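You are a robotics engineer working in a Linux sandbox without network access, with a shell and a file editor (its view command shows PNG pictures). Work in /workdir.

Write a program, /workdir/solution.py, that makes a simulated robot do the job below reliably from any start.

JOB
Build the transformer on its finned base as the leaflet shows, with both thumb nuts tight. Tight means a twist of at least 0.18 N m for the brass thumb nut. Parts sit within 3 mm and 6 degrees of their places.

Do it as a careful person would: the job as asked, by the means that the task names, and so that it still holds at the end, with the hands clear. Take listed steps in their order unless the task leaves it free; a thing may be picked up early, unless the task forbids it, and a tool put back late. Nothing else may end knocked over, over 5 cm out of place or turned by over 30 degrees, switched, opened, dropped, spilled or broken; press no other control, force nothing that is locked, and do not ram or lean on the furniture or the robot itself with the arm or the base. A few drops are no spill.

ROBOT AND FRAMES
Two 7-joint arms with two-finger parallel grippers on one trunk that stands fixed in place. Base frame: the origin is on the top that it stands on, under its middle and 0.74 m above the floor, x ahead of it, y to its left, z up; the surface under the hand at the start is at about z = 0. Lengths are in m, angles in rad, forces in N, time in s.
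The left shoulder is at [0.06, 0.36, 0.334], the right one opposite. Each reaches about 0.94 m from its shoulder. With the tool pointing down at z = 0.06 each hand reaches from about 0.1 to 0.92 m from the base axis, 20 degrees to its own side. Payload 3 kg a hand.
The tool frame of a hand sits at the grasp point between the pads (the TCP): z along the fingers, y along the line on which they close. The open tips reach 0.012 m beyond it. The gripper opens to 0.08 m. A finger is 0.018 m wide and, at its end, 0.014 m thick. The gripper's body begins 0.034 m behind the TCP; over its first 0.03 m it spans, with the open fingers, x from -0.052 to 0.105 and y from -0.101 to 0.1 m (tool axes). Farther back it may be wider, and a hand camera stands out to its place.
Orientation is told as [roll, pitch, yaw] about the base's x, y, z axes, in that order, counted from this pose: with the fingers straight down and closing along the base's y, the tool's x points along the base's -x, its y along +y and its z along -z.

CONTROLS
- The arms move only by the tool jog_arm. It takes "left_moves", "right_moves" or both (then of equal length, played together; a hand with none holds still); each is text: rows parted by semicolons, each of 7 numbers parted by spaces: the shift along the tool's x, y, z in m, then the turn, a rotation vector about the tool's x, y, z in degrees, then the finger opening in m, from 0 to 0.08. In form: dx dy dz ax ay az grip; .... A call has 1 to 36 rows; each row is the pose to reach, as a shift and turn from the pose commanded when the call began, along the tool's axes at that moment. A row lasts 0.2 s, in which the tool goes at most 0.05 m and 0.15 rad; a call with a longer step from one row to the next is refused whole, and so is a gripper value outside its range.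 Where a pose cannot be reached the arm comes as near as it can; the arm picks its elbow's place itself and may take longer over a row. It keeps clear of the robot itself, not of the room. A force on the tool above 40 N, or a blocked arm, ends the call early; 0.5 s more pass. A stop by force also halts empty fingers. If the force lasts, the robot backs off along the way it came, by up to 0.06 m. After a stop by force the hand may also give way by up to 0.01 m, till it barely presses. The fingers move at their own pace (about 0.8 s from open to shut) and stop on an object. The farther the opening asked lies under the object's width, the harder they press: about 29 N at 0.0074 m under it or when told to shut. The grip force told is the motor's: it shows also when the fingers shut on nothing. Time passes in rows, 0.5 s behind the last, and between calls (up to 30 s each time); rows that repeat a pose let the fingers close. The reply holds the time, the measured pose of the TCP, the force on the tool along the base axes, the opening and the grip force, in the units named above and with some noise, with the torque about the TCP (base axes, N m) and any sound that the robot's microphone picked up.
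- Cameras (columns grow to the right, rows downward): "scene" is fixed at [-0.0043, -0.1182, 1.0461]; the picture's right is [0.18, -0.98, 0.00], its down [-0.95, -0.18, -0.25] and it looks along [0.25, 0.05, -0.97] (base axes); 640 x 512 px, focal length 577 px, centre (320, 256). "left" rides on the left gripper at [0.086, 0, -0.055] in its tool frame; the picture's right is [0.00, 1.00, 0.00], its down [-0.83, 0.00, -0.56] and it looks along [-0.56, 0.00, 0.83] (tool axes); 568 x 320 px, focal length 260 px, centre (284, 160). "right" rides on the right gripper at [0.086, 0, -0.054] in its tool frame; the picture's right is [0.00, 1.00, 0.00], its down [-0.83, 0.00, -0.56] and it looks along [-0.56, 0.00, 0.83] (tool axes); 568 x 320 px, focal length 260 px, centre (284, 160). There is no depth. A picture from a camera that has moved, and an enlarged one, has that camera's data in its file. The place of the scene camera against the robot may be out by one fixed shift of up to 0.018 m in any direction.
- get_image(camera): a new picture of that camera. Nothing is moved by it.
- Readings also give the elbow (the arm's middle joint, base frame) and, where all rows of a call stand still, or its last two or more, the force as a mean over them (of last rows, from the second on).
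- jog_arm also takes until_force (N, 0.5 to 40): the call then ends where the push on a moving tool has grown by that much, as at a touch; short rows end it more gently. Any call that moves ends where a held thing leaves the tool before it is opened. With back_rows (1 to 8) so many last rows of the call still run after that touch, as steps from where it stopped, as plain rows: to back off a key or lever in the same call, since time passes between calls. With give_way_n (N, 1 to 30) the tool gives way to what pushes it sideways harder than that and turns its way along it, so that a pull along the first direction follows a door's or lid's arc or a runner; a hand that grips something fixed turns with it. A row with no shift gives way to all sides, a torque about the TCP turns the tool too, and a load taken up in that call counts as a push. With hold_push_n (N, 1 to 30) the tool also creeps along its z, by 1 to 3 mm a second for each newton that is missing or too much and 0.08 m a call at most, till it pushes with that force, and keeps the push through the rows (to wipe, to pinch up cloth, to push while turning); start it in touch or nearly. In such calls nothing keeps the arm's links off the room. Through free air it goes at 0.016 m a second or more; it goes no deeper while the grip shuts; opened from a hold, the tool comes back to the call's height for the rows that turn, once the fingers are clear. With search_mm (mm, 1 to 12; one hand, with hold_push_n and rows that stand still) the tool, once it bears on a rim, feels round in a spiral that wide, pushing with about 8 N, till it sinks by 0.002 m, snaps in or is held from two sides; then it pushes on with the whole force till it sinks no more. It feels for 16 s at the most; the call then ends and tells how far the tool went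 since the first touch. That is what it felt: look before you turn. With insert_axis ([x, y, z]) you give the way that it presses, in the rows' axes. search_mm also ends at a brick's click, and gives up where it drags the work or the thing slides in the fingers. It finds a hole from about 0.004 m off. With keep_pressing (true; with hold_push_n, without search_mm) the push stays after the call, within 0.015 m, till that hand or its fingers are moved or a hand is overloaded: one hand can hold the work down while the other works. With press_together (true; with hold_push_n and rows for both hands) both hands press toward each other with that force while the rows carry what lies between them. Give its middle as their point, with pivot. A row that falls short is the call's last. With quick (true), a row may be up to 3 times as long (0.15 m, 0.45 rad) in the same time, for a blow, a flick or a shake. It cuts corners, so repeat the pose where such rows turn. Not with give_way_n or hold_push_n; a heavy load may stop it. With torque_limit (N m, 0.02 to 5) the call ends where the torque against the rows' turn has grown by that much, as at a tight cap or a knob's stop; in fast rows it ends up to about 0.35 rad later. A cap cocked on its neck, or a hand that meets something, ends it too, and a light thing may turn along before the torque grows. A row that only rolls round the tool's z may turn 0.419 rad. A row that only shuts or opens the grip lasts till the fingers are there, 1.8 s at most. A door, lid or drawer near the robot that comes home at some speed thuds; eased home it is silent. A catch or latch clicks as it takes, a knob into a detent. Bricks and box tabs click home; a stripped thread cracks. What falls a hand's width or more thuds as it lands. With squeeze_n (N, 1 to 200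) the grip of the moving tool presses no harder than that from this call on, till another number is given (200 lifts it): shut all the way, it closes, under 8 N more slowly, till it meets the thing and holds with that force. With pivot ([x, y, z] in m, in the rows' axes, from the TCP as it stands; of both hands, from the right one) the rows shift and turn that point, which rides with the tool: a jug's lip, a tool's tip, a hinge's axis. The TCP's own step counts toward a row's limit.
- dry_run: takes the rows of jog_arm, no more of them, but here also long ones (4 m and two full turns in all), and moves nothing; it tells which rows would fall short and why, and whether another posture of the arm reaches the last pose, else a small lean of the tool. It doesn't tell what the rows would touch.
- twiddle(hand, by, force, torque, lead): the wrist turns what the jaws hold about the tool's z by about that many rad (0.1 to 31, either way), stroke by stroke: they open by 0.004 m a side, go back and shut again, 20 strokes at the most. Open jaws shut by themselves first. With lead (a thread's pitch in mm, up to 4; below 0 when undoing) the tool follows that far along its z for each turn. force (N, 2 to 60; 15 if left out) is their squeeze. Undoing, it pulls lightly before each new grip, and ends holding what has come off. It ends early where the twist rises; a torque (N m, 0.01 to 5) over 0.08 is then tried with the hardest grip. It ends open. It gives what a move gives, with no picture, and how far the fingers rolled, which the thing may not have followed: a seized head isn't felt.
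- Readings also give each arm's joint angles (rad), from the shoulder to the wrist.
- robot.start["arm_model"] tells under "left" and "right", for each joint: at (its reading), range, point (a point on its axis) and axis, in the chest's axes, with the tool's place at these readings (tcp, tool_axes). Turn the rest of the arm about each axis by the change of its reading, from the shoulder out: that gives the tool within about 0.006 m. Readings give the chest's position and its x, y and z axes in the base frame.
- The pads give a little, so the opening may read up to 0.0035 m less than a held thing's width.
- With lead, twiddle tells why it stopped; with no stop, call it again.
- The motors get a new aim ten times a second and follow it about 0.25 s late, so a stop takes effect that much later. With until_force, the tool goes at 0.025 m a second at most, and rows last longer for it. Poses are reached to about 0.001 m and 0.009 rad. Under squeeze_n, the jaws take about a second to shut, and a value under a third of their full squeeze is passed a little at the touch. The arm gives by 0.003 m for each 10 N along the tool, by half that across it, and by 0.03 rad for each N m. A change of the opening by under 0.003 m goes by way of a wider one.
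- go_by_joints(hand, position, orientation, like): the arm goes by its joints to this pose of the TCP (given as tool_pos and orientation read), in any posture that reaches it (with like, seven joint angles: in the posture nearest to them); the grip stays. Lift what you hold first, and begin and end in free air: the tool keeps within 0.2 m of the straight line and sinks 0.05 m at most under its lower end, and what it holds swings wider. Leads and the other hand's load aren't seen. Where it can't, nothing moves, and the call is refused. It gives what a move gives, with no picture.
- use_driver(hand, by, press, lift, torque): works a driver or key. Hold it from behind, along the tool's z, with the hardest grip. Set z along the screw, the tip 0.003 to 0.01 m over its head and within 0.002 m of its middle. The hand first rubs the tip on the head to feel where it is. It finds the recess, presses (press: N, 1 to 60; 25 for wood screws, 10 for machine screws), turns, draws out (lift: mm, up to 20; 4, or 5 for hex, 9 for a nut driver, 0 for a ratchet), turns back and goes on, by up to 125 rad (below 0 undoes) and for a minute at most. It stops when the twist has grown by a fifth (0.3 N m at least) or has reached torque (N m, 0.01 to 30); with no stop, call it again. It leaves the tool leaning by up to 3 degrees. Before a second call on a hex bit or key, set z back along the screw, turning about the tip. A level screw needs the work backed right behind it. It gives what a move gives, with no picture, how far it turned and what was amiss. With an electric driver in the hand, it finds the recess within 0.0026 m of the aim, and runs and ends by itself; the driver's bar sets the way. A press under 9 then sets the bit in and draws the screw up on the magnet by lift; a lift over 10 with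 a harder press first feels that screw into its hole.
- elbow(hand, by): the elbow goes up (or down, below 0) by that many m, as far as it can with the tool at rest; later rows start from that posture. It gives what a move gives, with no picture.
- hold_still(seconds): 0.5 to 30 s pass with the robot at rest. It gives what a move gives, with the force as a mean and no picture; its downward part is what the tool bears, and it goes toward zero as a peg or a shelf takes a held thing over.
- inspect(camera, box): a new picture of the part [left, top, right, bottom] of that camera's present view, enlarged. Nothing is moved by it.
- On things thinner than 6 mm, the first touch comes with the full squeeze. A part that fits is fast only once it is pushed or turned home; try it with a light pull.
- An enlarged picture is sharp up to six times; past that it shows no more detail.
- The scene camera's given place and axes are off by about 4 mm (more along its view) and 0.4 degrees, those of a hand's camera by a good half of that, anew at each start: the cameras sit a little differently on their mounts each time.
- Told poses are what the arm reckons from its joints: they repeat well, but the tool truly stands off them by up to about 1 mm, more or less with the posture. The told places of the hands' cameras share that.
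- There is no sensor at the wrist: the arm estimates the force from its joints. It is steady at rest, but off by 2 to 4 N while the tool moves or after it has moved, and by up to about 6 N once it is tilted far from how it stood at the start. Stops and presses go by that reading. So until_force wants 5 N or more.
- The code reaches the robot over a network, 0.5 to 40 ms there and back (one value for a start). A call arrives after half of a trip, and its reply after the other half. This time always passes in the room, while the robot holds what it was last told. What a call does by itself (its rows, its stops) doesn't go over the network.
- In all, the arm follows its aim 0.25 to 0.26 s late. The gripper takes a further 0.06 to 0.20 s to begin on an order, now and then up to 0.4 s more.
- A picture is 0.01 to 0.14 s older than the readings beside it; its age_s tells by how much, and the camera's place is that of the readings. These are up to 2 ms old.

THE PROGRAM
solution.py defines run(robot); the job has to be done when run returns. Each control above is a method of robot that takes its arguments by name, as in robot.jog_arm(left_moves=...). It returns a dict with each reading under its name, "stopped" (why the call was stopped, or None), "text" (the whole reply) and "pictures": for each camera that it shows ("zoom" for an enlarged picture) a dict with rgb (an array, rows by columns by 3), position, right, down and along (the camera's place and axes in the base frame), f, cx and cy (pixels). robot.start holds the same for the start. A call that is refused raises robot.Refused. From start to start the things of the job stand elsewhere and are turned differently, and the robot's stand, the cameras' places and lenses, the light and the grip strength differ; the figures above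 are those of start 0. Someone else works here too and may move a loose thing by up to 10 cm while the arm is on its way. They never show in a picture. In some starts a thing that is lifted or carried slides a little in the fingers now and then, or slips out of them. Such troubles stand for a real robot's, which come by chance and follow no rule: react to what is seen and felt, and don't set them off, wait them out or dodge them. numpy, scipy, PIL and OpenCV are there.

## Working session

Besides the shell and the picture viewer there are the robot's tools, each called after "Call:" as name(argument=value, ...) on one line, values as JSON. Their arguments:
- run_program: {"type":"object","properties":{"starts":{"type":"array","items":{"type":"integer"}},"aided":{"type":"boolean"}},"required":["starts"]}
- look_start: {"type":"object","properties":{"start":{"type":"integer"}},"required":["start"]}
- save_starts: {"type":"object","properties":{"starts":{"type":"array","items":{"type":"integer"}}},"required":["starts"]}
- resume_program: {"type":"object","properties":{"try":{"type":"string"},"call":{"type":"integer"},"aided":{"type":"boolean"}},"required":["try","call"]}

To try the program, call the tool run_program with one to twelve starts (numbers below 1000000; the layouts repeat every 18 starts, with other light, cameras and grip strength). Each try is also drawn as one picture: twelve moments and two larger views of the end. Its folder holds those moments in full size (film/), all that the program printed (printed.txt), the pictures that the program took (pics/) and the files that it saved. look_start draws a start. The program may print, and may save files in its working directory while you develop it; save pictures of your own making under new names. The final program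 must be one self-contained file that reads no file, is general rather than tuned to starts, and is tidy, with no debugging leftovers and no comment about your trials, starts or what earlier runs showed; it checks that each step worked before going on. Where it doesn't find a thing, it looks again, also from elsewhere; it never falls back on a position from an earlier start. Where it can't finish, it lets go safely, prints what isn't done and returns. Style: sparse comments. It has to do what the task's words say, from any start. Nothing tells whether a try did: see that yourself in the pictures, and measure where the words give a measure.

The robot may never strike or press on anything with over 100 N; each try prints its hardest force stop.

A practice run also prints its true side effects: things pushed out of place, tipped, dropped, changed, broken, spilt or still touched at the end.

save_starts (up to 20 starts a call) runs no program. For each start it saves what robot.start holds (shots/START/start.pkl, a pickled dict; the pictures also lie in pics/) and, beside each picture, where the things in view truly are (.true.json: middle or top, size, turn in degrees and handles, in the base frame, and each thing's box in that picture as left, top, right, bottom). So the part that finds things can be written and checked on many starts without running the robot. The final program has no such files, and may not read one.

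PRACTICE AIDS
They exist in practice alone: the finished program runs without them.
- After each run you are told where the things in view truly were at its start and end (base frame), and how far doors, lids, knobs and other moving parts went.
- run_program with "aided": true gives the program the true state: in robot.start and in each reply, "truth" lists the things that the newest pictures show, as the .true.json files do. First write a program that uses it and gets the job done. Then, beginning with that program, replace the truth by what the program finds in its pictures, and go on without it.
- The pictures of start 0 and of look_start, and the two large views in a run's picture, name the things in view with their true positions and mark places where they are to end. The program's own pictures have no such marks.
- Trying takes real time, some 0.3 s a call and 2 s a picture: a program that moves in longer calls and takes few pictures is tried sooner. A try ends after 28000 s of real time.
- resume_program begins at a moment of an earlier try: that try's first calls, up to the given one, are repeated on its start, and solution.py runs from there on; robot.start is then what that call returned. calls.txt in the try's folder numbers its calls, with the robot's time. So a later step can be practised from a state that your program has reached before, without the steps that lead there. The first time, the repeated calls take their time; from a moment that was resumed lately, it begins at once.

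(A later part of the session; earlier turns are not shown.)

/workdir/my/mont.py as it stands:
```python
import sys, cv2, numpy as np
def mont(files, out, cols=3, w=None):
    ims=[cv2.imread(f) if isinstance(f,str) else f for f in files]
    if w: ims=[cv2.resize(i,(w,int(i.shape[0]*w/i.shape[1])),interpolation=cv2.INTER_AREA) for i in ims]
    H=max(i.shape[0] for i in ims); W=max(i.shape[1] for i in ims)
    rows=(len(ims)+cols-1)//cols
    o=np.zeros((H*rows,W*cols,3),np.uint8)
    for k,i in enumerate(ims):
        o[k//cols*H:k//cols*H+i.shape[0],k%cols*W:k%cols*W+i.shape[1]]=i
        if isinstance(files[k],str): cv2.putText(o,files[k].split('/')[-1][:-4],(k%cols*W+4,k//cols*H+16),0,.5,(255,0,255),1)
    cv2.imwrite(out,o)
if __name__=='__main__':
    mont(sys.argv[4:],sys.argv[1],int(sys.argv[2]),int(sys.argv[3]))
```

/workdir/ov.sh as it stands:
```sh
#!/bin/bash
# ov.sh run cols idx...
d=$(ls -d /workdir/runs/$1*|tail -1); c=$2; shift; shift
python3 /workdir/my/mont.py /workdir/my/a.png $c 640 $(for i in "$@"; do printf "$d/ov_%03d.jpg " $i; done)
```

```bash
cd /workdir; cat src/e_cell.py; cat my/dev.py my/p1.py my/ed.py
```

```text
# ---------------------------------------------------------------- what is known of the work place

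WALL = 0.59     # the back panel stands behind this line, and behind the leaflet
STOCK = {BASE: 1, YELLOW: 1, BLUE: 1, BAR: 1, CORE: 2, NUT: 2}
# side, the camera's x, y and z, the tool's yaw and pitch
STATIONS = [('left', .25, .2, .48, 0, .25), ('left', .27, .2, .48, 0, .7), ('right', .27, -.2, .48, 0, .7),
            ('right', .27, -.22, .48, 0, .25), ('right', .22, -.05, .42, .6, .9), ('right', .3, -.5, .45, -.5, .75),
            ('right', .45, -.4, .45, .4, .35), ('left', .22, .08, .42, -.6, .9), ('left', .3, .5, .45, .5, .75),
            ('left', .45, .5, .45, -.4, .35), ('left', .35, 0, .45, -1.2, .6)]


class Thing:
    def __init__(self, shape, T):
        self.shape, self.T = shape, T

    @property
    def middle(self):
        return apply(self.T, self.shape.middle)

    @property
    def corners(self):
        return apply(self.T, self.shape.corners)


def camera_pose(point, distance, yaw, pitch):
    """The tool's pose that has its camera look at a point from a distance."""
    T = tool_pose((0, 0, 0), yaw, pitch)
    return shift(*(point - apply(T, CAMERA_AT + distance * CAMERA_AXES[:, 2]))) @ T


def hand_gap(T, opening, boxes):
    balls = hand_balls(opening)
    return (box_distance(apply(T, balls[:, :3]), boxes) - balls[:, 3]).min()


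class Cell:
    def __init__(self, robot):
        self.robot = robot
        self.lens = {side: (*picture['rgb'].shape[1::-1], picture['f']) for side, picture in robot.start['pictures'].items()}
        self.arms = [Arm(self, side) for side in ('left', 'right')]
        self.leaflet, self.things, self.built = None, [], {}
        self.heading = EYE[:3, 0]

    def known(self, shape):
        return [thing for thing in self.things if thing.shape is shape]

    def missing(self, shape):
        others = [*self.built.values(), *(arm.load for arm in self.arms if arm.load)]
        return STOCK[shape] - sum(thing.shape is shape for thing in self.things + others)

    @property
    def base(self):
        return self.known(BASE)[0]

    def standing(self, without=None):
        bases = [base for base in self.known(BASE) if base is not without]
        stack = [Thing(part.shape, base.T @ part.T) for base in bases for part in self.built.values() if part is not without]
        return [thing for thing in self.things if thing is not without] + stack

    def riders(self, shape):
        return [b for part in self.built.values() for b in part.shape.boxes(part.T)] if shape is BASE else []

    def furniture(self):
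        if self.leaflet is None:
            return [box(EYE, (.33, -.35, 0), (1, .55, LEAFLET_HEIGHT)), box(EYE, (WALL + .01, -2, 0), (2, 2, 2))]
        rear = max(apply(self.leaflet, (LEAFLET_DEPTH, s * LEAFLET_WIDTH / 2, 0))[0] for s in (-1, 1))
        return leaflet_boxes(self.leaflet) + [box(EYE, (max(WALL, rear - .01), -2, 0), (2, 2, 2))]

    def obstacles(self, without=None):
        return self.furniture() + [b for thing in self.standing(without)
                                   for b in (BASE.boxes(thing.T) if thing.shape is BASE else [thing.shape.hull(thing.T)])]

    def screens(self, without=None):
        return POST + [b for thing in self.standing(without) for b in thing.shape.boxes(thing.T)]

    # ---- looking

    def look(self, arm, points=None):
        view = arm.view(points)
        view.load = [] if arm.load is None else arm.load.shape.boxes(view.holder @ arm.in_hand)
        boxes = POST_FOOT + view.load + ([] if self.leaflet is None else leaflet_boxes(self.leaflet))
        boxes += [box(shift(*a.kin.shoulder[:2]), (-.15, -.098, 0), (.05, .098, .02)) for a in self.arms]
        balls = [a.kin.balls(a.q, NOTHING if a is arm else a.carried()) for a in self.arms]
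        view.hidden = hidden_mask(view, boxes, (np.vstack([c[0] for c, _ in balls]), np.concatenate([r for _, r in balls])))
        view.colours = colour_masks(view)
        return view

    def observe(self, arm, view=None):
        """Forgets things that are no longer where they were, and looks for those that are missing."""
        view = self.look(arm) if view is None else view
        for thing in list(self.things):
            own = thing.shape.boxes(thing.T)[:1 if thing.shape is BASE else None]
            shown = (draw(np.zeros(view.hidden.shape, np.uint8), view, own) > 0) & ~view.hidden
            area = np.prod(np.sort(thing.shape.size)[:2]) * view.pixels_per_m(thing.middle) ** 2
            if view.inside(view.project(thing.middle)) and shown.sum() > .3 * area and view.colours['any'][shown].mean() < .45:
                self.things.remove(thing)
        for shape in STOCK:
            for spot in spots(view, shape, self.explained(view))[:4] if self.missing(shape) > 0 else []:
                if self.missing(shape) > 0:
                    close = self.look(arm, spot + SIGNS * (.015 + shape.size.max() / 2))
                    close.hidden |= self.explained(close)
                    T = recognise(close, shape, spot, self.screens() + close.load, self.riders(shape))
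                    if T is not None and box_distance(apply(T, shape.middle), self.obstacles() + POST) > .003:
                        self.things.append(Thing(shape, T))
                        self.put(self.things[-1], shape.grounded(T))

    def put(self, thing, T):
        """Notes a thing's pose. The base looks the same both ways round, so it keeps the heading that it had."""
        if thing.shape is BASE:
            thing.T = level(BASE, T) @ spin(z=PI * (T[:3, 0] @ self.heading < 0))
            self.heading = thing.T[:3, 0]
        else:
            thing.T = thing.shape.grounded(level(thing.shape, T))

    def explained(self, view, without=None):
        boxes = [(T, half + .002) for thing in self.standing(without) for T, half in thing.shape.boxes(thing.T)]
        return draw(np.zeros(view.hidden.shape, np.uint8), view, boxes) > 0

    def survey(self, wanted=tuple(STOCK)):
        views = []
        stations = STATIONS + STATIONS[:4]
        busy = [arm.side for arm in self.arms if arm.busy]
        if self.leaflet is not None and len(busy) == 1:
            stations = sorted(STATIONS[:4], key=lambda s: s[0] != busy[0]) + stations[4:]
        for side, x, y, z, yaw, pitch in stations:
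            if self.leaflet is not None and not any(self.missing(shape) > 0 for shape in wanted):
                return
            arm = next(arm for arm in self.arms if arm.side == side)
            if not arm.gets_to(camera_pose(np.array([x, y, z]), 0, yaw, pitch)):
                continue
            if self.leaflet is None:
                views.append(self.look(arm))
                self.leaflet = find_leaflet(views)
            if self.leaflet is not None:
                self.observe(arm)

    def refit(self, arm, thing, view=None, reach=.004, changes=(EYE,)):
        """Measures a known thing anew, which may have moved in one of some ways; one that has gone is looked for."""
        view = self.look(arm, thing.corners) if view is None else view
        best, most = None, .5
        for change in changes:
            guess = thing.shape.grounded(thing.T @ change)
            T, share, _ = fit([view], thing.shape, guess, lying(guess), self.screens(thing) + view.load, reach, self.riders(thing.shape))
            if share > most:
                best, most = T, share
            if most > .75:
                break
        if best is None:
            self.things.remove(thing)
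            self.observe(arm)
            raise Trouble(f'the {thing.shape.name} is not where it was')
        self.put(thing, best)

    def identify(self, arm, thing):
        """Makes sure from close by that a thing lies the way that it was thought to."""
        view = self.look(arm, thing.middle + SIGNS * (.015 + thing.shape.size.max() / 2))
        view.hidden |= self.explained(view, thing)
        T = recognise(view, thing.shape, thing.middle, self.screens(thing))
        if T is not None and not same_pose(thing.shape, T, thing.T, .01, .15):
            self.put(thing, thing.shape.grounded(T))
            return False
        changes = [EYE] if T is None else [EYE, inv(thing.T) @ nearest_turn(thing.shape, T, thing.T)]
        self.refit(arm, thing, view, .008, changes)
        return True

    def face_base(self, arm, yaw, pitch, aside=0.0):
        """Turns the hand's camera on the base from about some side, if the arm can do that."""
        heading = np.arctan2(*(self.base.middle - arm.kin.shoulder)[1::-1])
        for spare in (0, -.3, .3, -.6, .6):
            T = camera_pose(apply(self.base.T, (0, 0, PLATE_TOP)), .24, heading / 2 + yaw + spare, pitch) @ shift(y=aside)
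            if hand_gap(T, OPEN, self.obstacles()) > .025 and arm.gets_to(T):
                return True
        return False

    def calibrate(self, arm):
        """Finds how the hand's camera sits on its mount, from several views of the base."""
        base = self.base
        sides = ((-1.6, 0, .05), (-.8, .5, -.07), (0, 0, 0), (.8, .5, .07), (1.6, 0, -.05))
        views = [self.look(arm, base.corners + SIGNS * .015) for side in sides if self.face_base(arm, *side)]
        screens, riders, mount = self.screens(base), self.riders(BASE), arm.mount
        seen = (recognise(view, BASE, apply(base.T, (0, 0, PLATE_TOP)), screens, riders) for view in views[::-1])
        T = next((T for T in seen if T is not None), None) if len(views) > 2 else None
        for reach in (.01, .003, .003) if T is not None else ():
            T, share, change = fit(views, BASE, T, block_diag(lying(T), play(.003, .006)), screens, reach, riders)
            mount = mount @ change
            for view in views:
                view.camera = view.holder @ mount
        if T is None or share < .6:
            self.things.remove(base)
            raise Trouble('the base was not made out')
        arm.mount, arm.calibrated = mount, True
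        self.put(base, T)


# ======== development harness
import pickle as _pk, os as _os, time as _time, sys as _sys
import warnings as _w; _w.simplefilter('ignore')
np.set_printoptions(precision=2, suppress=True, linewidth=200)
_GO = open('go.txt', 'w'); _LOG = open('dev.txt', 'w'); _N = [0]; _CALLS = [0]; _NOW = [0]; _CELL = [None]
def _p(*a):
    print('[%d %.0fs]' % (_CALLS[0], _NOW[0]), *a, file=_LOG); _LOG.flush()
def _show(T): return '[%.1f %.1f %.1f|%.1f %.1f %.1f]' % (*T[:3, 3] * 1e3, *np.degrees(Rotation.from_matrix(T[:3, :3]).as_euler('xyz')))
def _overlay(v, shape, T, screens, tag):
    im = v.rgb[:, :, ::-1].copy()
    p, uv, n, vg = v.edges(shape, T, screens)
    if len(p):
        vg = vg * v.pixels_per_m(T[:3, 3]); off, st = v.find_edges(uv, n, 3 + vg); off = np.maximum(abs(off) - vg, 0)
        for (a, b), o, s in zip(uv, off, st): cv2.circle(im, (int(a * 16), int(b * 16)), 12, (255, 0, 255) if abs(o) < 1 and s > 4.5 else (0, 0, 255), -1, cv2.LINE_AA, 4)
    cv2.putText(im, '%d %s' % (_N[0], tag), (4, 14), 0, .45, (0, 255, 255), 1)
    cv2.imwrite('ov_%03d.jpg' % _N[0], im, [1, 88])
_fit = fit; _FITS = open('fits.pkl', 'wb')
_view = Arm.view
def _view2(self, *a):
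    v = _view(self, *a); v.call = _CALLS[0]; return v
Arm.view = _view2
_jog = Arm.jog
def _jog2(self, target, *a, **k):
    self._target = target
    return _jog(self, target, *a, **k)
Arm.jog = _jog2
def fit(views, shape, T, spread, screens=(), *a, **k):
    r = _fit(views, shape, T, spread, screens, *a, **k)
    who = _sys._getframe(1).f_code.co_name
    if who != 'recognise':
        _N[0] += 1
        _p('  fit#%d' % _N[0], who, shape.name, 'share %.2f' % r[1], 'n', len(views[-1].edges(shape, r[0], screens)[0]), 'd', _show(inv(T) @ r[0]), ('mount ' + _show(r[2])) if len(views) > 1 else '')
        _overlay(views[-1], shape, r[0], screens, who + ' ' + shape.name)
        _pk.dump(dict(n=_N[0], who=who, shape=shape.name, T=T, spread=spread, screens=screens, a=a, k=k, r=r, views=[(cv2.imencode('.png', v.rgb)[1], v.f, v.centre, v.holder, v.camera, v.screens) for v in views]), _FITS); _FITS.flush()
    return r
_rec = recognise
def recognise(view, shape, spot, *a, **k):
    T = _rec(view, shape, spot, *a, **k); _N[0] += 1
    _p('  recognise#%d' % _N[0], shape.name, spot.round(3) * 1e3, None if T is None else _show(T))
    _overlay(view, shape, shift(z=9) if T is None else T, (), 'rec ' + shape.name)
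    v = view
    _pk.dump(dict(n=_N[0], who='recognise', shape=shape.name, spot=spot, a=a, k=k, r=T, hidden=cv2.imencode('.png', v.hidden.astype(np.uint8))[1], views=[(cv2.imencode('.png', v.rgb)[1], v.f, v.centre, v.holder, v.camera, v.screens)]), _FITS); _FITS.flush()
    return T
_act = Arm.act
def _act2(self, control, **k):
    try: r = _act(self, control, **k)
    except Exception as e:
        _p(self.side, control, 'REFUSED', e, 'q', self.q, 'like', np.array(k.get('like', 0)), 'from', _show(self.T), 'to', np.array(k.get('position', 0)) * 1e3, np.degrees(k.get('orientation', 0))); raise
    _NOW[0] = r['time']
    if control == 'go_by_joints': print('GO', self.side, *np.round(k['like'], 2), '|', *np.round(self.q - k['like'], 2), file=_GO); _GO.flush()
    extra = {a: b for a, b in k.items() if not a.endswith('_moves') and a not in ('hand', 'position', 'orientation', 'like')}
    if 'roll' == _sys._getframe(1).f_code.co_name and ';' not in k[self.side + '_moves'] and not r['stopped'] and 'crack' not in r['text']: return r
    if control != 'go_by_joints' or r['stopped'] or np.abs(self.q - k['like']).max() > .2:
        _p(self.side, control, _sys._getframe(3).f_code.co_name + '<' + _sys._getframe(4).f_code.co_name, extra or '', 'p', (self.T[:3, 3] * 1e3).round(1), ('err ' + _show(shift(*-self._target[:3, 3]) @ self.T @ inv(pose(self._target[:3, :3])))) if control == 'jog_arm' and hasattr(self, '_target') else '', 'w %.1f' % (self.width * 1e3), 'ff', r[self.side + '_finger_force'], 'F', np.array(r[self.side + '_force']), 'q', self.q, (r['stopped'] or '')[:110], 'SHORT' if 'out of reach' in r['text'] else '')
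    if control not in ('jog_arm', 'go_by_joints', 'twiddle') or (r['stopped'] and 'until_force' not in k) or 'out of reach' in r['text'] or 'ound' in r['text'].replace('round', '') or 'crack' in r['text']: _p('TEXT', ' | '.join(l for l in r['text'].split('\n') if not l.startswith(('left_', 'right_', 'chest'))))
    return r
Arm.act = _act2
def _trace(cls, name, after=None):
    f = getattr(cls, name)
    def g(self, *a, **k):
        t = _time.process_time()
        _p('>>', name, *[getattr(x, 'name', getattr(x, 'side', '')) for x in a])
        try: r = f(self, *a, **k)
        except Trouble as e:
            _p('!!', name, e); raise
        if after: _p('<<', name, after(self, r, *a), 'cpu %.1f' % (_time.process_time() - t))
        return r
    setattr(cls, name, g)
_trace(Planner, 'plan', lambda s, r, *a: (r.arm.side, _show(r.thing.T), 'tool', _show(r.thing.T @ r.G @ pose(TOOL_DOWN)), r.run_up, float(round(r.merit, 2)), 'least', s.least_ease, r.slide, None if r.place is None else (_show(r.place.thing.T), 'tool', _show(r.place.thing.T @ r.G @ pose(TOOL_DOWN)))))
_trace(Cell, 'calibrate', lambda s, r, arm: _show(inv(arm.nominal_mount) @ arm.mount) + ' base ' + _show(s.base.T))
for _n in ('reach_for', 'drag', 'pick', 'insert', 'lay_down', 'verify', 'run_down', 'wring', 'recover', 'hand_at', 'retake', 'find_on_base'):
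    if hasattr(Builder, _n): _trace(Builder, _n)
_press = Arm.press
def _press2(self, *a, **k):
    self._target = self.T
    return _press(self, *a, **k)
Arm.press = _press2
class _Counting:
    def __init__(self, robot): self._r = robot
    def __getattr__(self, n):
        v = getattr(self._r, n)
        if n in ('start', 'Refused'): return v
        def f(**k):
            r = v(**k)
            _CALLS[0] += 1
            return r
        return f
def _save_state(b, name):
    c = b.cell
    ix = list(STOCK)
    _pk.dump(dict(call=_CALLS[0], leaflet=c.leaflet, heading=c.heading, things=[(ix.index(t.shape), t.T) for t in c.things], built=[(STEPS.index(k), t.T) for k, t in c.built.items()],
                  arms=[(a.mount, a.calibrated, a.grip, None if a.load is None else ix.index(a.load.shape), a.in_hand) for a in c.arms],
                  start={k: v for k, v in c.robot.start.items() if k != 'truth'}), open(name + '.pkl', 'wb'))
    _p('STATE', name, _CALLS[0])
def _load_state(robot, path):
    s = _pk.load(open(path, 'rb')); ix = list(STOCK)
    class R(_Counting):
        start = {**s['start'], **{k: v for k, v in robot.start.items() if k != 'pictures'}}
    b = Builder(R(robot)); c = b.cell; _CALLS[0] = s['call']
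    c.leaflet = s['leaflet']; c.heading = s.get('heading', c.heading); c.things = [Thing(ix[i], T) for i, T in s['things']]; c.built = {STEPS[i]: Thing(STEPS[i].shape, T) for i, T in s['built']}
    for a, (m, cal, g, l, ih) in zip(c.arms, s['arms']):
        a.mount, a.calibrated, a.grip, a.load, a.in_hand = m, cal, g, None if l is None else Thing(ix[l], EYE), ih
    return b
import threading as _th
def _dog():
    t0 = _time.time()
    while True:
        _time.sleep(5)
        if _time.process_time() > 1500 or _time.time() - t0 > 6000:
            print('WATCHDOG', file=_LOG); _LOG.flush(); _os._exit(3)
_th.Thread(target=_dog, daemon=True).start()

def _truth(b, side='left'):
    r = b.cell.robot.get_image(camera=side)
    return ' '.join('%s %s %.1f' % (t['name'][-4:], np.round(np.array(t['centre']) * 1e3, 1), t['yaw']) for t in r.get('truth', []) if 'nut' in t['name'] or 'base' in t['name'] or 'bar' in t['name'])
_carry = Builder.carry_out; _K = [0]
def _carry2(self, step, finish):
    _save_state(self, 'state%d' % _K[0]); _K[0] += 1
    return _carry(self, step, finish)
Builder.carry_out = _carry2
_run = run
def run(robot):
    _run(_Counting(robot))
def sub(path, old, new, count=1):
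    path='/workdir/src/'+path
    s = open(path).read()
    assert s.count(old) >= 1, (path, old)
    open(path, 'w').write(s.replace(old, new, count))
def between(path, a, b, new):
    path='/workdir/src/'+path
    s = open(path).read()
    i = s.index(a); j = s.index(b, i) if b else len(s)
    open(path, 'w').write(s[:i] + new + s[j:])
A,B,C,D,E,P,G='a_kin.py b_vis.py c_mot.py d_find.py e_cell.py f_plan.py g_job.py'.split()
```

```bash
cd /workdir; cat src/f_plan.py
```

```text
# ---------------------------------------------------------------- planning

class Step:
    """A part, its seat on the base, the height at which it first meets its guide, and the grasp that suits the seat."""

    def __init__(self, name, shape, bottom, entry, height, offset=0.0, pitch=0.0, x=0.0, rest=0):
        self.name, self.shape, self.entry = name, shape, entry
        self.seat = shift(x, 0, bottom) @ shape.rests[rest]
        self.seats = [self.seat @ S for S in shape.symmetries if S[2, 2] > 0]
        self.grasp = inv(self.seat) @ tool_pose((x - offset, 0, bottom + height), 0, pitch)
        self.high = STUD_TOP + .03 - bottom


TABLE_FRICTION = 0.7
SHARES = np.linspace(.1, 1, 10)[:, None]
COIL_SEAT, BAR_SEAT = PLATE_TOP + YOKE, PLATE_TOP + 2 * CORE_HEIGHT
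STEPS = [Step('lower core', CORE, PLATE_TOP, .0067, .032, .002, -.21),
         Step('yellow coil', YELLOW, COIL_SEAT, .0226, .0145, .0135),
         Step('blue coil', BLUE, COIL_SEAT + .017, .0056, .023),
         Step('upper core', CORE, PLATE_TOP + CORE_HEIGHT, .0214, .034, rest=1),
         Step('clamp bar', BAR, BAR_SEAT, .018, .0145),
         Step('first nut', NUT, BAR_SEAT + .01, .008, .015, x=STUDS[0]),
         Step('second nut', NUT, BAR_SEAT + .01, .008, .015, x=STUDS[1])]


def span(shape, G):
    return np.abs(G[:3, 1]) @ shape.size if not (shape.round and abs(G[2, 1]) < .5) else shape.size[0]


def back(T, distance):
    return T @ shift(z=-distance)


def tip_height(T, opening):
    return apply(T, SIGNS * [.009, opening / 2 + .012, .012])[:, 2].min()


def headroom(T, opening):
    """How far the hand is above the table; its body has to keep farther off than the fingertips."""
    balls = hand_balls(opening)
    return min(tip_height(T, opening), (apply(T, balls[:, :3])[:, 2] - balls[:, 3] - .003 * (balls[:, 2] < -.03)).min())


def side_grasps(thing):
    """Poses of the tool, in the thing's frame, that have the pads flat on two opposite faces, each with its awkwardness."""
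    shape, R = thing.shape, thing.T[:3, :3]
    if not shape.round:
        lines = list(R.T)
    elif abs(R[2, 2]) > .99:
        lines = [R @ [np.cos(a), np.sin(a), 0] for a in np.arange(6) * PI / 6]
    else:
        lines = [R[:, 2], unit(np.cross(R[:, 2], UP))]
    for y in [s * line for line in lines for s in (1, -1) if abs(line[2]) < .45]:
        z = unit(y[2] * y - UP)
        centre = pose(np.c_[np.cross(y, z), y, z], thing.middle)
        width = span(shape, inv(thing.T) @ centre)
        length, _, top = np.abs(apply(inv(centre) @ thing.T, shape.points)).max(0)
        offsets = [0, -.005, .005] + ([] if length < .018 else [.011 - length, length - .011])
        for offset in offsets if width < .067 else []:
            for pitch in (0, -.25, -.45, -.6, .3, .55, .75, .9, 1.05):
                T = centre @ shift(offset, 0, .01 - top) @ spin(y=pitch)
                rise = max(0, .0025 - headroom(T, width + .012))
                if tip_height(T, width) + rise < thing.corners[:, 2].max() - .006:
                    yield inv(thing.T) @ shift(z=rise) @ T, abs(offset) * 12 + abs(pitch) * .3 + rise * 25


def turns(step, thing):
    """Rotations that set the thing the way up that the step needs or, from upside down, halfway there."""
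    ups = np.unique(np.round([(thing.T @ S)[:3, :3] @ step.seat[2, :3] for S in step.shape.symmetries], 5), axis=0)
    highest = ups[:, 2].max()
    if highest < -.8:
        ups = [s * axis for axis in thing.T[:3, :2].T for s in (1, -1)]
    return [righting(up) for up in ups if up[2] > highest - .3]


def release_pose(thing, G, rotation):
    """How to let go of a thing so that it settles turned by a rotation: the cost, its pose then, and its pose at rest."""
    shape, angle = thing.shape, np.linalg.norm(rotation)
    leans = np.arange(0, 1.3, .05)
    poses = [shape.grounded(pose(turn(unit(rotation) * (angle - lean))) @ shift(*-thing.middle) @ thing.T) for lean in leans]
    heights = np.array([apply(T, shape.balance)[2] for T in poses])
    toppling = max(.1, leans[np.argmax(np.diff(heights, append=0) < 0)])
    options = []
    for lean, T in zip(leans[leans < min(.82 * toppling, angle) + .01], poses):
        drop = max(0, .002 - headroom(T @ G, span(shape, G) + .014))
        options.append(((.7 * lean + 35 * drop) / toppling + 10 * heights[0], lean, shift(z=drop) @ T))
    cost, _, T = min(options)
    return cost, T, poses[0]


class Grasp:
    """An arm, the tool's pose in a thing's frame, the opening, and how far behind it the approach begins."""

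    def __init__(self, arm, thing, G, opening, run_up, merit):
        self.arm, self.thing, self.G, self.opening, self.run_up, self.merit = arm, thing, G, opening, run_up, merit
        self.rest = thing.T     # where the thing settles, if it is let go in this grasp
        self.place = None       # the grasp as it is where the thing is to be laid down first
        self.slide = None       # how the thing is to be drawn over the table instead

    def path(self):
        T = self.thing.T @ self.G
        onward = [] if self.slide is None else [shift(*self.slide / 2) @ T, shift(*self.slide) @ T]
        return [back(T, self.run_up), back(T, self.run_up / 2), T, *onward]


def stays_clear(thing, shifts, boxes, gap):
    """Whether a thing that is shifted in some ways keeps a gap from all boxes, or at least the gap that it has."""
    points = apply(thing.T, np.vstack([thing.shape.points, thing.shape.edges[::5, :3]]))
    return box_distance(points + shifts[:, None], boxes).min() > min(gap, box_distance(points, boxes).min() - .001)


class Planner:
    def __init__(self, cell):
        self.cell, self.tried, self.least_ease = cell, [], 0.0

    def approach(self, arm, thing, G, opening, boxes):
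        """The grasp with its run-up, if the hand can get there and has not failed there already."""
        T = thing.T @ G
        if any(who is arm and alike(T, other, .12) for who, other in self.tried):
            return None
        gap = min(hand_gap(back(T, d), opening, boxes + POST) for d in (0, .015, .03, .05))
        for run_up in (.14, .1, .06) if gap > .003 else ():
            grasp = Grasp(arm, thing, G, opening, run_up, min(gap, .015) * 40 + run_up * 3)
            if hand_gap(back(T, run_up), OPEN, boxes + POST) > .008:
                ease = arm.postures(grasp.path(), boxes)[1].max(initial=0)
                if ease > self.least_ease:
                    grasp.merit += ease
                    return grasp
        return None

    def try_grasp(self, arm, thing, G, boxes):
        T, width = thing.T @ G, span(thing.shape, G)
        wide, narrow = np.minimum(OPEN, width + np.array([.024, .012]))
        opening = wide if hand_gap(T, wide, boxes + POST) > .005 else narrow
        lift = .006 * UP - np.arange(.01, .07, .01)[:, None] * T[:3, 2]
        if (headroom(T, narrow) < .0015 or hand_gap(T, opening, thing.shape.boxes(thing.T)) < .002
                or not stays_clear(thing, lift, boxes + POST, .002)):
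            return None
        grasp = self.approach(arm, thing, G, opening, boxes)
        if grasp:
            grasp.merit += (opening - width) * 10
        return grasp

    def seat_path(self, step, seat, in_hand):
        T = self.cell.base.T @ seat @ inv(in_hand)
        path = [shift(z=step.high) @ T, shift(z=step.high / 2) @ T, T]
        return path + [T @ spin(z=a) for a in np.arange(.5, 2.1, .5)] if step.shape.round else path

    def best_seat(self, arm, step, in_hand):
        """The best of the seat's equal turns for this arm, with its ease."""
        boxes = self.cell.furniture() + POST + [t.shape.hull(t.T) for t in self.cell.things if t.shape is not BASE]
        best = (None, 0)
        for seat in step.seats:
            path = self.seat_path(step, seat, in_hand)
            gap = min(hand_gap(T, .06, boxes) for T in path)
            ease = arm.postures(path, boxes)[1] if gap > .004 else []
            if len(ease) and ease.max() * min(gap / .02, 1) > best[1]:
                best = (seat, ease.max() * min(gap / .02, 1))
        return best

    def direct_grasps(self, step, thing, boxes, seat_ease):
        for S in step.shape.symmetries:
            G = S @ step.grasp
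            if (thing.T @ S)[2, :3] @ step.seat[2, :3] > .65 and abs((thing.T @ G)[2, 1]) < .25:
                for arm, ease in seat_ease.items():
                    grasp = self.try_grasp(arm, thing, G, boxes) if ease else None
                    if grasp:
                        grasp.merit += ease + .25 * arm.busy
                        yield grasp

    def room(self, thing, points):
        feet = [box(shift(*arm.kin.shoulder[:2]), (-.1, -.1, 0), (.1, .1, .3)) for arm in self.cell.arms]
        return box_distance(points, self.cell.obstacles(thing) + POST + feet) - np.linalg.norm(thing.shape.size) / 2

    def free_places(self, thing, *teams):
        """Level poses on open table: first those that are roomy, near, and handy for some arm of each team."""
        grid = np.array([(x, y, .01) for x in np.arange(.2, .5, .04) for y in np.arange(-.45, .46, .05)])
        room = self.room(thing, grid)
        merit = np.minimum(room, .08) * 6 - np.linalg.norm(grid - thing.middle, axis=1) * .3 - np.linalg.norm(grid - [.34, 0, 0], axis=1) * .5
        for team in teams:
            reach = np.linalg.norm([(grid - arm.kin.shoulder)[:, :2] for arm in team], axis=2)
            merit -= 10 * np.maximum(np.abs(reach - .565) - .195, 0).min(0)
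        best = [i for i in np.argsort(-merit) if room[i] > .015][:12]
        return [flat(*grid[i, :2], yaw) for i in best for yaw in np.arange(8) * PI / 4]

    def transfers(self, thing, rotations, boxes, count):
        """The best grasps with which the thing can be laid down turned, each with its poses when let go and at rest."""
        options = []
        for G, awkward in side_grasps(thing):
            cost, release, rest = min((release_pose(thing, G, r) for r in rotations), key=lambda o: o[0])
            if cost < 3.5:
                options.append((awkward + cost, G, release, rest))
        found = []
        for cost, G, release, rest in sorted(options, key=lambda o: o[0]):
            for grasp in filter(None, (self.try_grasp(arm, thing, G, boxes) for arm in self.cell.arms)):
                grasp.merit += .15 * grasp.arm.busy - 1.5 * cost
                found.append((grasp, release, rest))
            if len(found) >= count:
                break
        return sorted(found, key=lambda f: -f[0].merit)

    def prospect(self, step, thing, boxes, seat_ease):
        """The merit of the best way to go on with a thing that has been laid somewhere, or None."""
        rotations = turns(step, thing)
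        if np.linalg.norm(rotations[0]) < .1:
            onward = self.direct_grasps(step, thing, boxes, seat_ease)
        else:
            onward = [grasp for grasp, _, _ in self.transfers(thing, rotations, boxes, 1)]
        return max((grasp.merit for grasp in onward), default=None)

    def best_place(self, step, grasp, release, rest, boxes, seat_ease):
        shape, options = grasp.thing.shape, []
        for T in self.free_places(grasp.thing, [grasp.arm], [arm for arm in seat_ease if seat_ease[arm]]):
            there = self.try_grasp(grasp.arm, Thing(shape, T @ release), grasp.G, boxes)
            merit = there and self.prospect(step, Thing(shape, T @ rest), boxes, seat_ease)
            if merit is not None:
                there.merit, there.rest = there.merit + merit, T @ rest
                options.append(there)
            if len(options) > 4:
                break
        return max(options, key=lambda g: g.merit, default=None)

    def relay(self, step, thing, seat_ease):
        """A grasp for laying the thing down elsewhere, turned the right way up if that can be done."""
        boxes = self.cell.obstacles(thing)
        for rotations in (turns(step, thing), [np.zeros(3)]):
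            for grasp, release, rest in self.transfers(thing, rotations, boxes, 12)[:6]:
                grasp.place = self.best_place(step, grasp, release, rest, boxes, seat_ease)
                if grasp.place:
                    return grasp
        return None

    def touches(self, thing, boxes):
        """Poses in which the shut fingertips rest on the thing's top, the most upright ones that can be had."""
        top, found = thing.corners[:, 2].max(), []
        faces = [(T, half) for T, half in thing.shape.boxes(thing.T) if is_level(T) and apply(T, SIGNS * half)[:, 2].max() > top - .001]
        points = {tuple(p[:2].round(3)) for T, half in faces for p in apply(T, SIGNS * np.clip(half - .006, 0, .047))}
        for pitch in (0, -.25, .3, .55, .8):
            for x, y in sorted(points):
                for yaw in np.arange(12) * PI / 6:
                    T = tool_pose((x, y, top + .003), yaw, pitch) @ shift(.009 * np.sign(pitch), 0, -.012)
                    if headroom(T, 0) > .006:
                        found += filter(None, (self.approach(arm, thing, inv(thing.T) @ T, 0.0, boxes) for arm in self.cell.arms))
            if len(found) > 8:
                break
        return found

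    def slide_merit(self, grasp, slide):
        """A thing that is pressed too near its leading edge tips."""
        thing = grasp.thing
        pressed = apply(thing.T @ grasp.G, (0, 0, .012))
        bearing = (pressed + TABLE_FRICTION * pressed[2] * unit(slide)) * [1, 1, 0]
        T, half = thing.shape.hull(thing.T)
        return grasp.merit - 150 * box_distance(bearing + .005 * UP, [(T, half - .005)]).clip(0) - 3 * np.linalg.norm(slide)

    def can_slide(self, grasp, slide, boxes):
        grasp.slide, T = slide, grasp.thing.T @ grasp.G
        sweep = [shift(*s) @ T for s in SHARES * slide] + [back(shift(*slide) @ T, d) for d in (.02, .04, .06)]
        return (min(hand_gap(P, 0, boxes + POST) for P in sweep) > .005
                and grasp.arm.postures(grasp.path() + sweep[-1:], boxes)[1].max(initial=0) > self.least_ease)

    def draw_out(self, step, thing, seat_ease):
        """A touch with a slide that brings a hemmed-in thing to where it can be grasped."""
        boxes = self.cell.obstacles(thing)
        slides = np.array([(d * np.cos(a), d * np.sin(a), 0) for a in np.arange(16) * PI / 8 for d in (.04, .08, .13)])
        ends = thing.middle + slides
        merit = np.minimum(self.room(thing, ends), .04) * 3 - np.linalg.norm(ends - [.32, 0, 0], axis=1) - np.linalg.norm(slides, axis=1) * .5
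        slides = [s for s in slides[np.argsort(-merit)] if stays_clear(thing, SHARES * s, boxes + POST, .012)][:20]
        touches, options = self.touches(thing, boxes), []
        for slide in slides:
            touches.sort(key=lambda grasp: -self.slide_merit(grasp, slide))
            grasp = next((grasp for grasp in touches[:16] if self.can_slide(grasp, slide, boxes)), None)
            if grasp:
                there = Thing(thing.shape, shift(*slide) @ thing.T)
                onward = [*self.direct_grasps(step, there, boxes, seat_ease)] or [g for g, _, _ in self.transfers(there, [np.zeros(3)], boxes, 1)]
                options += [(g.merit + self.slide_merit(grasp, slide), grasp, slide) for g in onward[:1]]
            if len(options) > 7:
                break
        _, grasp, slide = max(options, key=lambda option: option[0], default=(0, None, None))
        if grasp:
            grasp.slide = slide
        return grasp

    def spare_place(self, arm):
        """Where the held thing can be laid down the way up that it was taken."""
        thing, self.least_ease = arm.load, 0.0
        rest = thing.shape.grounded(shift(*-thing.middle) @ thing.T)
        for drop in (0, .005, .015):
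            for T in self.free_places(thing, [arm]):
                place = self.try_grasp(arm, Thing(thing.shape, shift(z=drop) @ T @ rest), inv(arm.in_hand), self.cell.obstacles())
                if place:
                    place.rest = T @ rest
                    return place
        raise Trouble(f'no room to lay the {thing.shape.name} down')

    def plan(self, step):
        """The next grasp for a step. Going by way of another place is better than straining the arm."""
        cell = self.cell
        seat_ease = {arm: self.best_seat(arm, step, inv(step.grasp))[1] for arm in cell.arms}
        if not any(seat_ease.values()):
            raise Trouble('its seat is out of reach')
        things = sorted(cell.known(step.shape), key=lambda thing: np.linalg.norm(turns(step, thing)[0]) + len(turns(step, thing)) // 4)
        for self.least_ease in (.4, .15, 0.0):
            direct = [grasp for thing in things for grasp in self.direct_grasps(step, thing, cell.obstacles(thing), seat_ease)]
            if direct:
                return max(direct, key=lambda grasp: grasp.merit)
            for way in (self.relay, self.draw_out)[:1 + (self.least_ease < .3)]:
                for thing in things:
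                    grasp = way(step, thing, seat_ease)
                    if grasp:
                        return grasp
        self.tried.clear()
        raise Trouble('no way to take hold of it')
```

```bash
cd /workdir; ls runs/044_start49 | grep -v '^ov_' ; cat runs/044_start49/printed.txt; grep -n "nut\|NUT\|LEFT\|WRUNG\|STATE" runs/044_start49/dev.txt | cut -c1-200 | sed -n 1,200p | awk 'NR>=1' | grep -n "" | sed -n 18,110p | cut -d: -f2-
```

```text
calls.txt
dev.txt
film
film.png
fits.pkl
go.txt
pics
printed.txt
solution.py
state0.pkl
state1.pkl
state2.pkl
state3.pkl
state4.pkl
state5.pkl
state6.pkl
state7.pkl
first nut: the nut is not seen in the grip
second nut: the left arm was stopped: stopped in row 6 (left hand): the held thing left the tool; the commanded pose is now the measured one
second nut: the base is not where it was
The transformer is built and both nuts are tight.
237:[233 277s]   fit#100 check_load nut share 0.12 n 17 d [-0.7 1.0 -0.8|-0.7 -0.4 0.0] 
238:[233 277s]   fit#101 check_load nut share 0.43 n 21 d [-2.4 0.8 -1.6|0.3 0.8 0.0] 
239:[233 277s]   fit#102 check_load nut share 0.12 n 19 d [-0.8 0.3 -1.6|-0.4 -0.9 0.0] 
240:[233 277s]   fit#103 check_load nut share 0.13 n 15 d [0.0 -0.7 0.1|0.5 0.1 0.0] 
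241:[233 277s]   fit#104 check_load nut share 0.47 n 15 d [0.1 -0.5 0.4|0.6 0.7 0.0] 
242:[233 277s]   fit#105 check_load nut share 0.07 n 15 d [-0.1 -0.1 -0.5|0.1 -0.2 -0.0] 
243:[233 277s]   fit#106 check_load nut share 0.40 n 15 d [-0.2 -0.9 -0.0|0.6 0.1 0.0] 
244:[233 277s] !! pick the nut is not seen in the grip
245:[233 277s] >> recover first nut 
248:[237 280s]   recognise#107 nut [174. -79.  16.] [175.7 -79.0 -3.9|-0.0 0.1 0.0]
249:[237 280s] >> plan first nut
252:[240 282s]   recognise#108 nut [381. -27.   8.] [384.9 -28.8 0.2|-0.0 -0.0 0.0]
253:[240 282s]   fit#109 refit nut share 0.99 n 94 d [4.3 -2.0 0.2|-0.0 -0.0 -0.0] 
255:[242 284s]   fit#110 refit nut share 0.99 n 93 d [0.2 0.2 0.2|-0.0 -0.1 0.0] 
261:[247 290s]   fit#111 check_load nut share 0.98 n 85 d [-0.2 0.1 0.4|-0.2 0.3 -0.0] 
262:[247 290s] >> insert left first nut
264:[253 297s]   fit#113 check_load nut share 1.00 n 83 d [0.2 0.1 -0.2|0.0 -0.2 -0.0] 
267:[255 298s]   fit#115 check_load nut share 0.96 n 83 d [-0.2 -0.1 0.1|-0.1 0.1 -0.0] 
271:[258 303s]   fit#117 check_load nut share 0.98 n 83 d [-0.2 -0.1 0.1|-0.3 0.3 -0.0] 
272:[258 303s] LEFT [6.9  6.9  6.83 6.83 6.71 6.71 6.64 6.64]
277:[262 308s] >> hand_at first nut
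278:[262 308s] >> run_down left first nut 
281:[264 311s]   fit#119 locate nut share 0.89 n 94 d [0.1 -0.1 -0.7|-0.1 -0.8 0.0] 
282:[264 311s]   fit#120 locate nut share 0.89 n 94 d [0.0 -0.1 0.8|-0.1 -0.7 0.0] 
283:[264 311s] NUT [0.0 0.1 5.6|-0.1 -0.8 120.0]
290:[270 322s]   fit#122 locate nut share 0.90 n 94 d [0.1 0.1 0.1|0.7 0.3 0.0] 
291:[270 322s]   fit#123 locate nut share 0.90 n 94 d [0.1 0.1 1.6|0.7 0.3 0.0] 
292:[270 322s] NUT [0.1 0.1 5.0|0.7 0.3 0.0]
299:[276 333s]   fit#125 locate nut share 0.91 n 94 d [0.0 0.2 -0.0|0.6 0.3 0.0] 
300:[276 333s]   fit#126 locate nut share 0.91 n 94 d [0.1 0.2 1.5|0.6 0.3 0.0] 
301:[276 333s] NUT [0.0 0.2 4.2|0.6 0.3 0.0]
308:[282 344s]   fit#128 locate nut share 0.90 n 94 d [0.1 0.2 -0.1|0.7 0.2 0.0] 
309:[282 344s]   fit#129 locate nut share 0.90 n 94 d [0.1 0.2 1.4|0.7 0.2 0.0] 
310:[282 344s] NUT [0.1 0.2 3.3|0.7 0.2 0.0]
317:[288 355s]   fit#131 locate nut share 0.91 n 94 d [0.0 0.2 0.1|0.6 0.3 0.0] 
318:[288 355s]   fit#132 locate nut share 0.91 n 94 d [0.1 0.2 1.6|0.6 0.3 0.0] 
319:[288 355s] NUT [0.0 0.2 2.6|0.6 0.3 0.0]
326:[294 366s]   fit#134 locate nut share 0.94 n 94 d [0.1 0.2 -0.0|0.6 0.2 0.0] 
327:[294 366s]   fit#135 locate nut share 0.93 n 94 d [0.1 0.1 1.5|0.6 0.2 0.0] 
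328:[294 366s] NUT [0.1 0.2 1.8|0.6 0.2 0.0]
335:[300 376s]   fit#137 locate nut share 0.95 n 94 d [0.0 0.1 0.0|0.6 0.5 0.0] 
336:[300 376s]   fit#138 locate nut share 0.95 n 94 d [0.0 0.0 1.5|0.6 0.4 0.0] 
337:[300 376s] NUT [0.0 0.1 1.1|0.6 0.5 0.0]
343:[305 385s] STATE state6 305
344:[305 385s] >> plan second nut
347:[308 388s]   recognise#139 nut [176. -79.   8.] [176.1 -79.0 16.1|-180.0 -0.0 -0.0]
348:[308 388s] >> plan second nut
351:[312 395s]   recognise#140 nut [176. -79.   8.] [176.1 -79.6 16.7|180.0 -0.0 0.0]
352:[312 395s]   fit#141 refit nut share 0.66 n 121 d [-0.0 0.5 -0.6|0.0 0.0 0.0] 
353:[312 395s]   fit#142 refit nut share 0.66 n 121 d [0.0 -0.1 -0.6|0.0 0.0 -0.0] 
355:[314 397s]   fit#143 refit nut share 0.65 n 121 d [0.1 -0.5 -0.3|-0.1 -0.0 -0.0] 
363:[318 404s] >> recover second nut 
366:[322 406s]   recognise#144 nut [ 198. -119.   16.] [199.9 -112.8 -3.4|-0.1 -0.0 0.0]
367:[322 406s] >> plan second nut
370:[328 416s]   recognise#145 nut [ 200. -113.    8.] [199.6 -111.4 -4.8|-0.0 0.1 0.0]
371:[328 416s]   fit#146 refit nut share 0.60 n 91 d [-1.6 1.5 -0.8|0.0 -0.0 0.0] 
372:[328 416s]   fit#147 refit nut share 0.62 n 91 d [-1.1 0.1 -1.8|0.0 0.0 -0.2] 
374:[330 418s]   fit#148 refit nut share 0.80 n 89 d [-0.2 0.5 -2.8|0.0 0.0 0.0] 
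380:[335 425s]   fit#149 check_load nut share 0.33 n 83 d [-0.3 0.1 -1.2|-0.7 3.0 -0.0] 
381:[335 425s]   fit#150 check_load nut share 0.67 n 83 d [1.6 0.2 -0.9|0.0 0.7 0.0] 
382:[335 425s]   fit#151 check_load nut share 0.47 n 81 d [1.3 -1.4 0.1|-5.0 1.3 -0.1] 
383:[335 425s]   fit#152 check_load nut share 0.61 n 83 d [-2.8 0.2 4.8|-0.1 -7.6 0.0] 
384:[335 425s]   fit#153 check_load nut share 0.49 n 81 d [3.1 0.0 -2.4|0.0 3.0 0.0] 
385:[335 425s]   fit#154 check_load nut share 0.40 n 81 d [-1.7 0.2 0.1|-1.3 1.4 -0.0] 
386:[335 425s]   fit#155 check_load nut share 0.60 n 81 d [1.5 0.4 -2.8|1.1 4.2 0.0] 
387:[335 425s] >> insert left second nut
389:[341 432s]   fit#157 check_load nut share 0.63 n 83 d [-0.1 0.0 0.1|0.0 -0.3 -0.0] 
390:[341 432s]   fit#158 check_load nut share 0.55 n 83 d [-2.1 -0.8 0.9|-1.3 5.9 -0.1] 
391:[341 432s]   fit#159 check_load nut share 0.57 n 81 d [5.4 0.1 -3.4|0.3 -1.7 -0.0] 
392:[341 432s]   fit#160 check_load nut share 0.67 n 83 d [-3.3 0.3 2.7|0.7 3.0 0.0] 
393:[341 432s]   fit#161 check_load nut share 0.56 n 77 d [-0.8 0.8 0.5|-2.8 -3.4 0.1] 
394:[341 432s]   fit#162 check_load nut share 0.60 n 83 d [-0.0 0.2 0.9|0.4 -2.6 -0.0] 
395:[341 432s]   fit#163 check_load nut share 0.60 n 81 d [1.8 -0.2 0.4|-0.2 -0.6 0.0] 
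398:[343 434s]   fit#165 check_load nut share 0.60 n 81 d [0.0 0.6 -0.7|1.7 1.2 0.0] 
399:[343 434s]   fit#166 check_load nut share 0.55 n 83 d [-1.7 0.5 2.8|3.9 3.0 0.1] 
400:[343 434s]   fit#167 check_load nut share 0.71 n 83 d [2.2 -0.4 -1.8|-0.8 -2.5 0.0] 
403:[345 435s]   fit#169 check_load nut share 0.63 n 81 d [0.1 -0.2 0.2|-0.3 -0.8 0.0] 
404:[345 435s]   fit#170 check_load nut share 0.40 n 83 d [-1.3 -0.7 0.6|-0.7 5.2 -0.0] 
405:[345 435s]   fit#171 check_load nut share 0.63 n 81 d [2.2 -0.2 0.8|-0.3 -8.6 0.0] 
406:[345 435s]   fit#172 check_load nut share 0.67 n 81 d [-1.0 -0.1 0.9|-0.0 2.1 -0.0] 
407:[345 435s]   fit#173 check_load nut share 0.57 n 79 d [0.8 0.7 -0.7|0.4 -6.8 -0.0] 
408:[345 435s]   fit#174 check_load nut share 0.57 n 79 d [-1.5 -2.3 1.0|-3.9 -1.9 0.1] 
409:[345 435s]   fit#175 check_load nut share 0.57 n 83 d [0.6 -0.6 2.3|-2.2 -0.2 0.0] 
412:[347 436s]   fit#177 check_load nut share 0.66 n 83 d [-0.5 1.0 0.2|2.5 0.7 0.0] 
413:[347 436s]   fit#178 check_load nut share 0.57 n 81 d [-2.2 -0.5 3.2|0.3 2.5 0.0] 
414:[347 436s]   fit#179 check_load nut share 0.68 n 81 d [0.8 -0.1 -0.8|-0.4 -1.9 0.0] 
415:[347 436s]   fit#180 check_load nut share 0.56 n 81 d [1.3 -0.0 -3.6|-0.1 1.1 -0.0] 
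416:[347 436s]   fit#181 check_load nut share 0.58 n 79 d [1.2 -0.6 0.5|1.0 -9.2 -0.1] 
417:[347 436s]   fit#182 check_load nut share 0.59 n 79 d [0.1 -1.8 1.0|-2.5 -3.4 0.1] 
418:[347 436s]   fit#183 check_load nut share 0.53 n 83 d [0.7 0.4 -1.0|2.4 4.5 0.1] 
421:[349 438s]   fit#185 check_load nut share 0.67 n 81 d [0.3 0.0 0.1|0.2 -0.9 -0.0] 
422:[349 438s]   fit#186 check_load nut share 0.53 n 81 d [-2.9 0.7 1.8|2.9 6.2 0.2] 
423:[349 438s]   fit#187 check_load nut share 0.67 n 81 d [2.5 0.0 0.7|0.2 -8.9 -0.0] 
```

```bash
cd /workdir; ./ov.sh 044_start49 2 144 145 146 147 148 150
```

```text
(no output)
```

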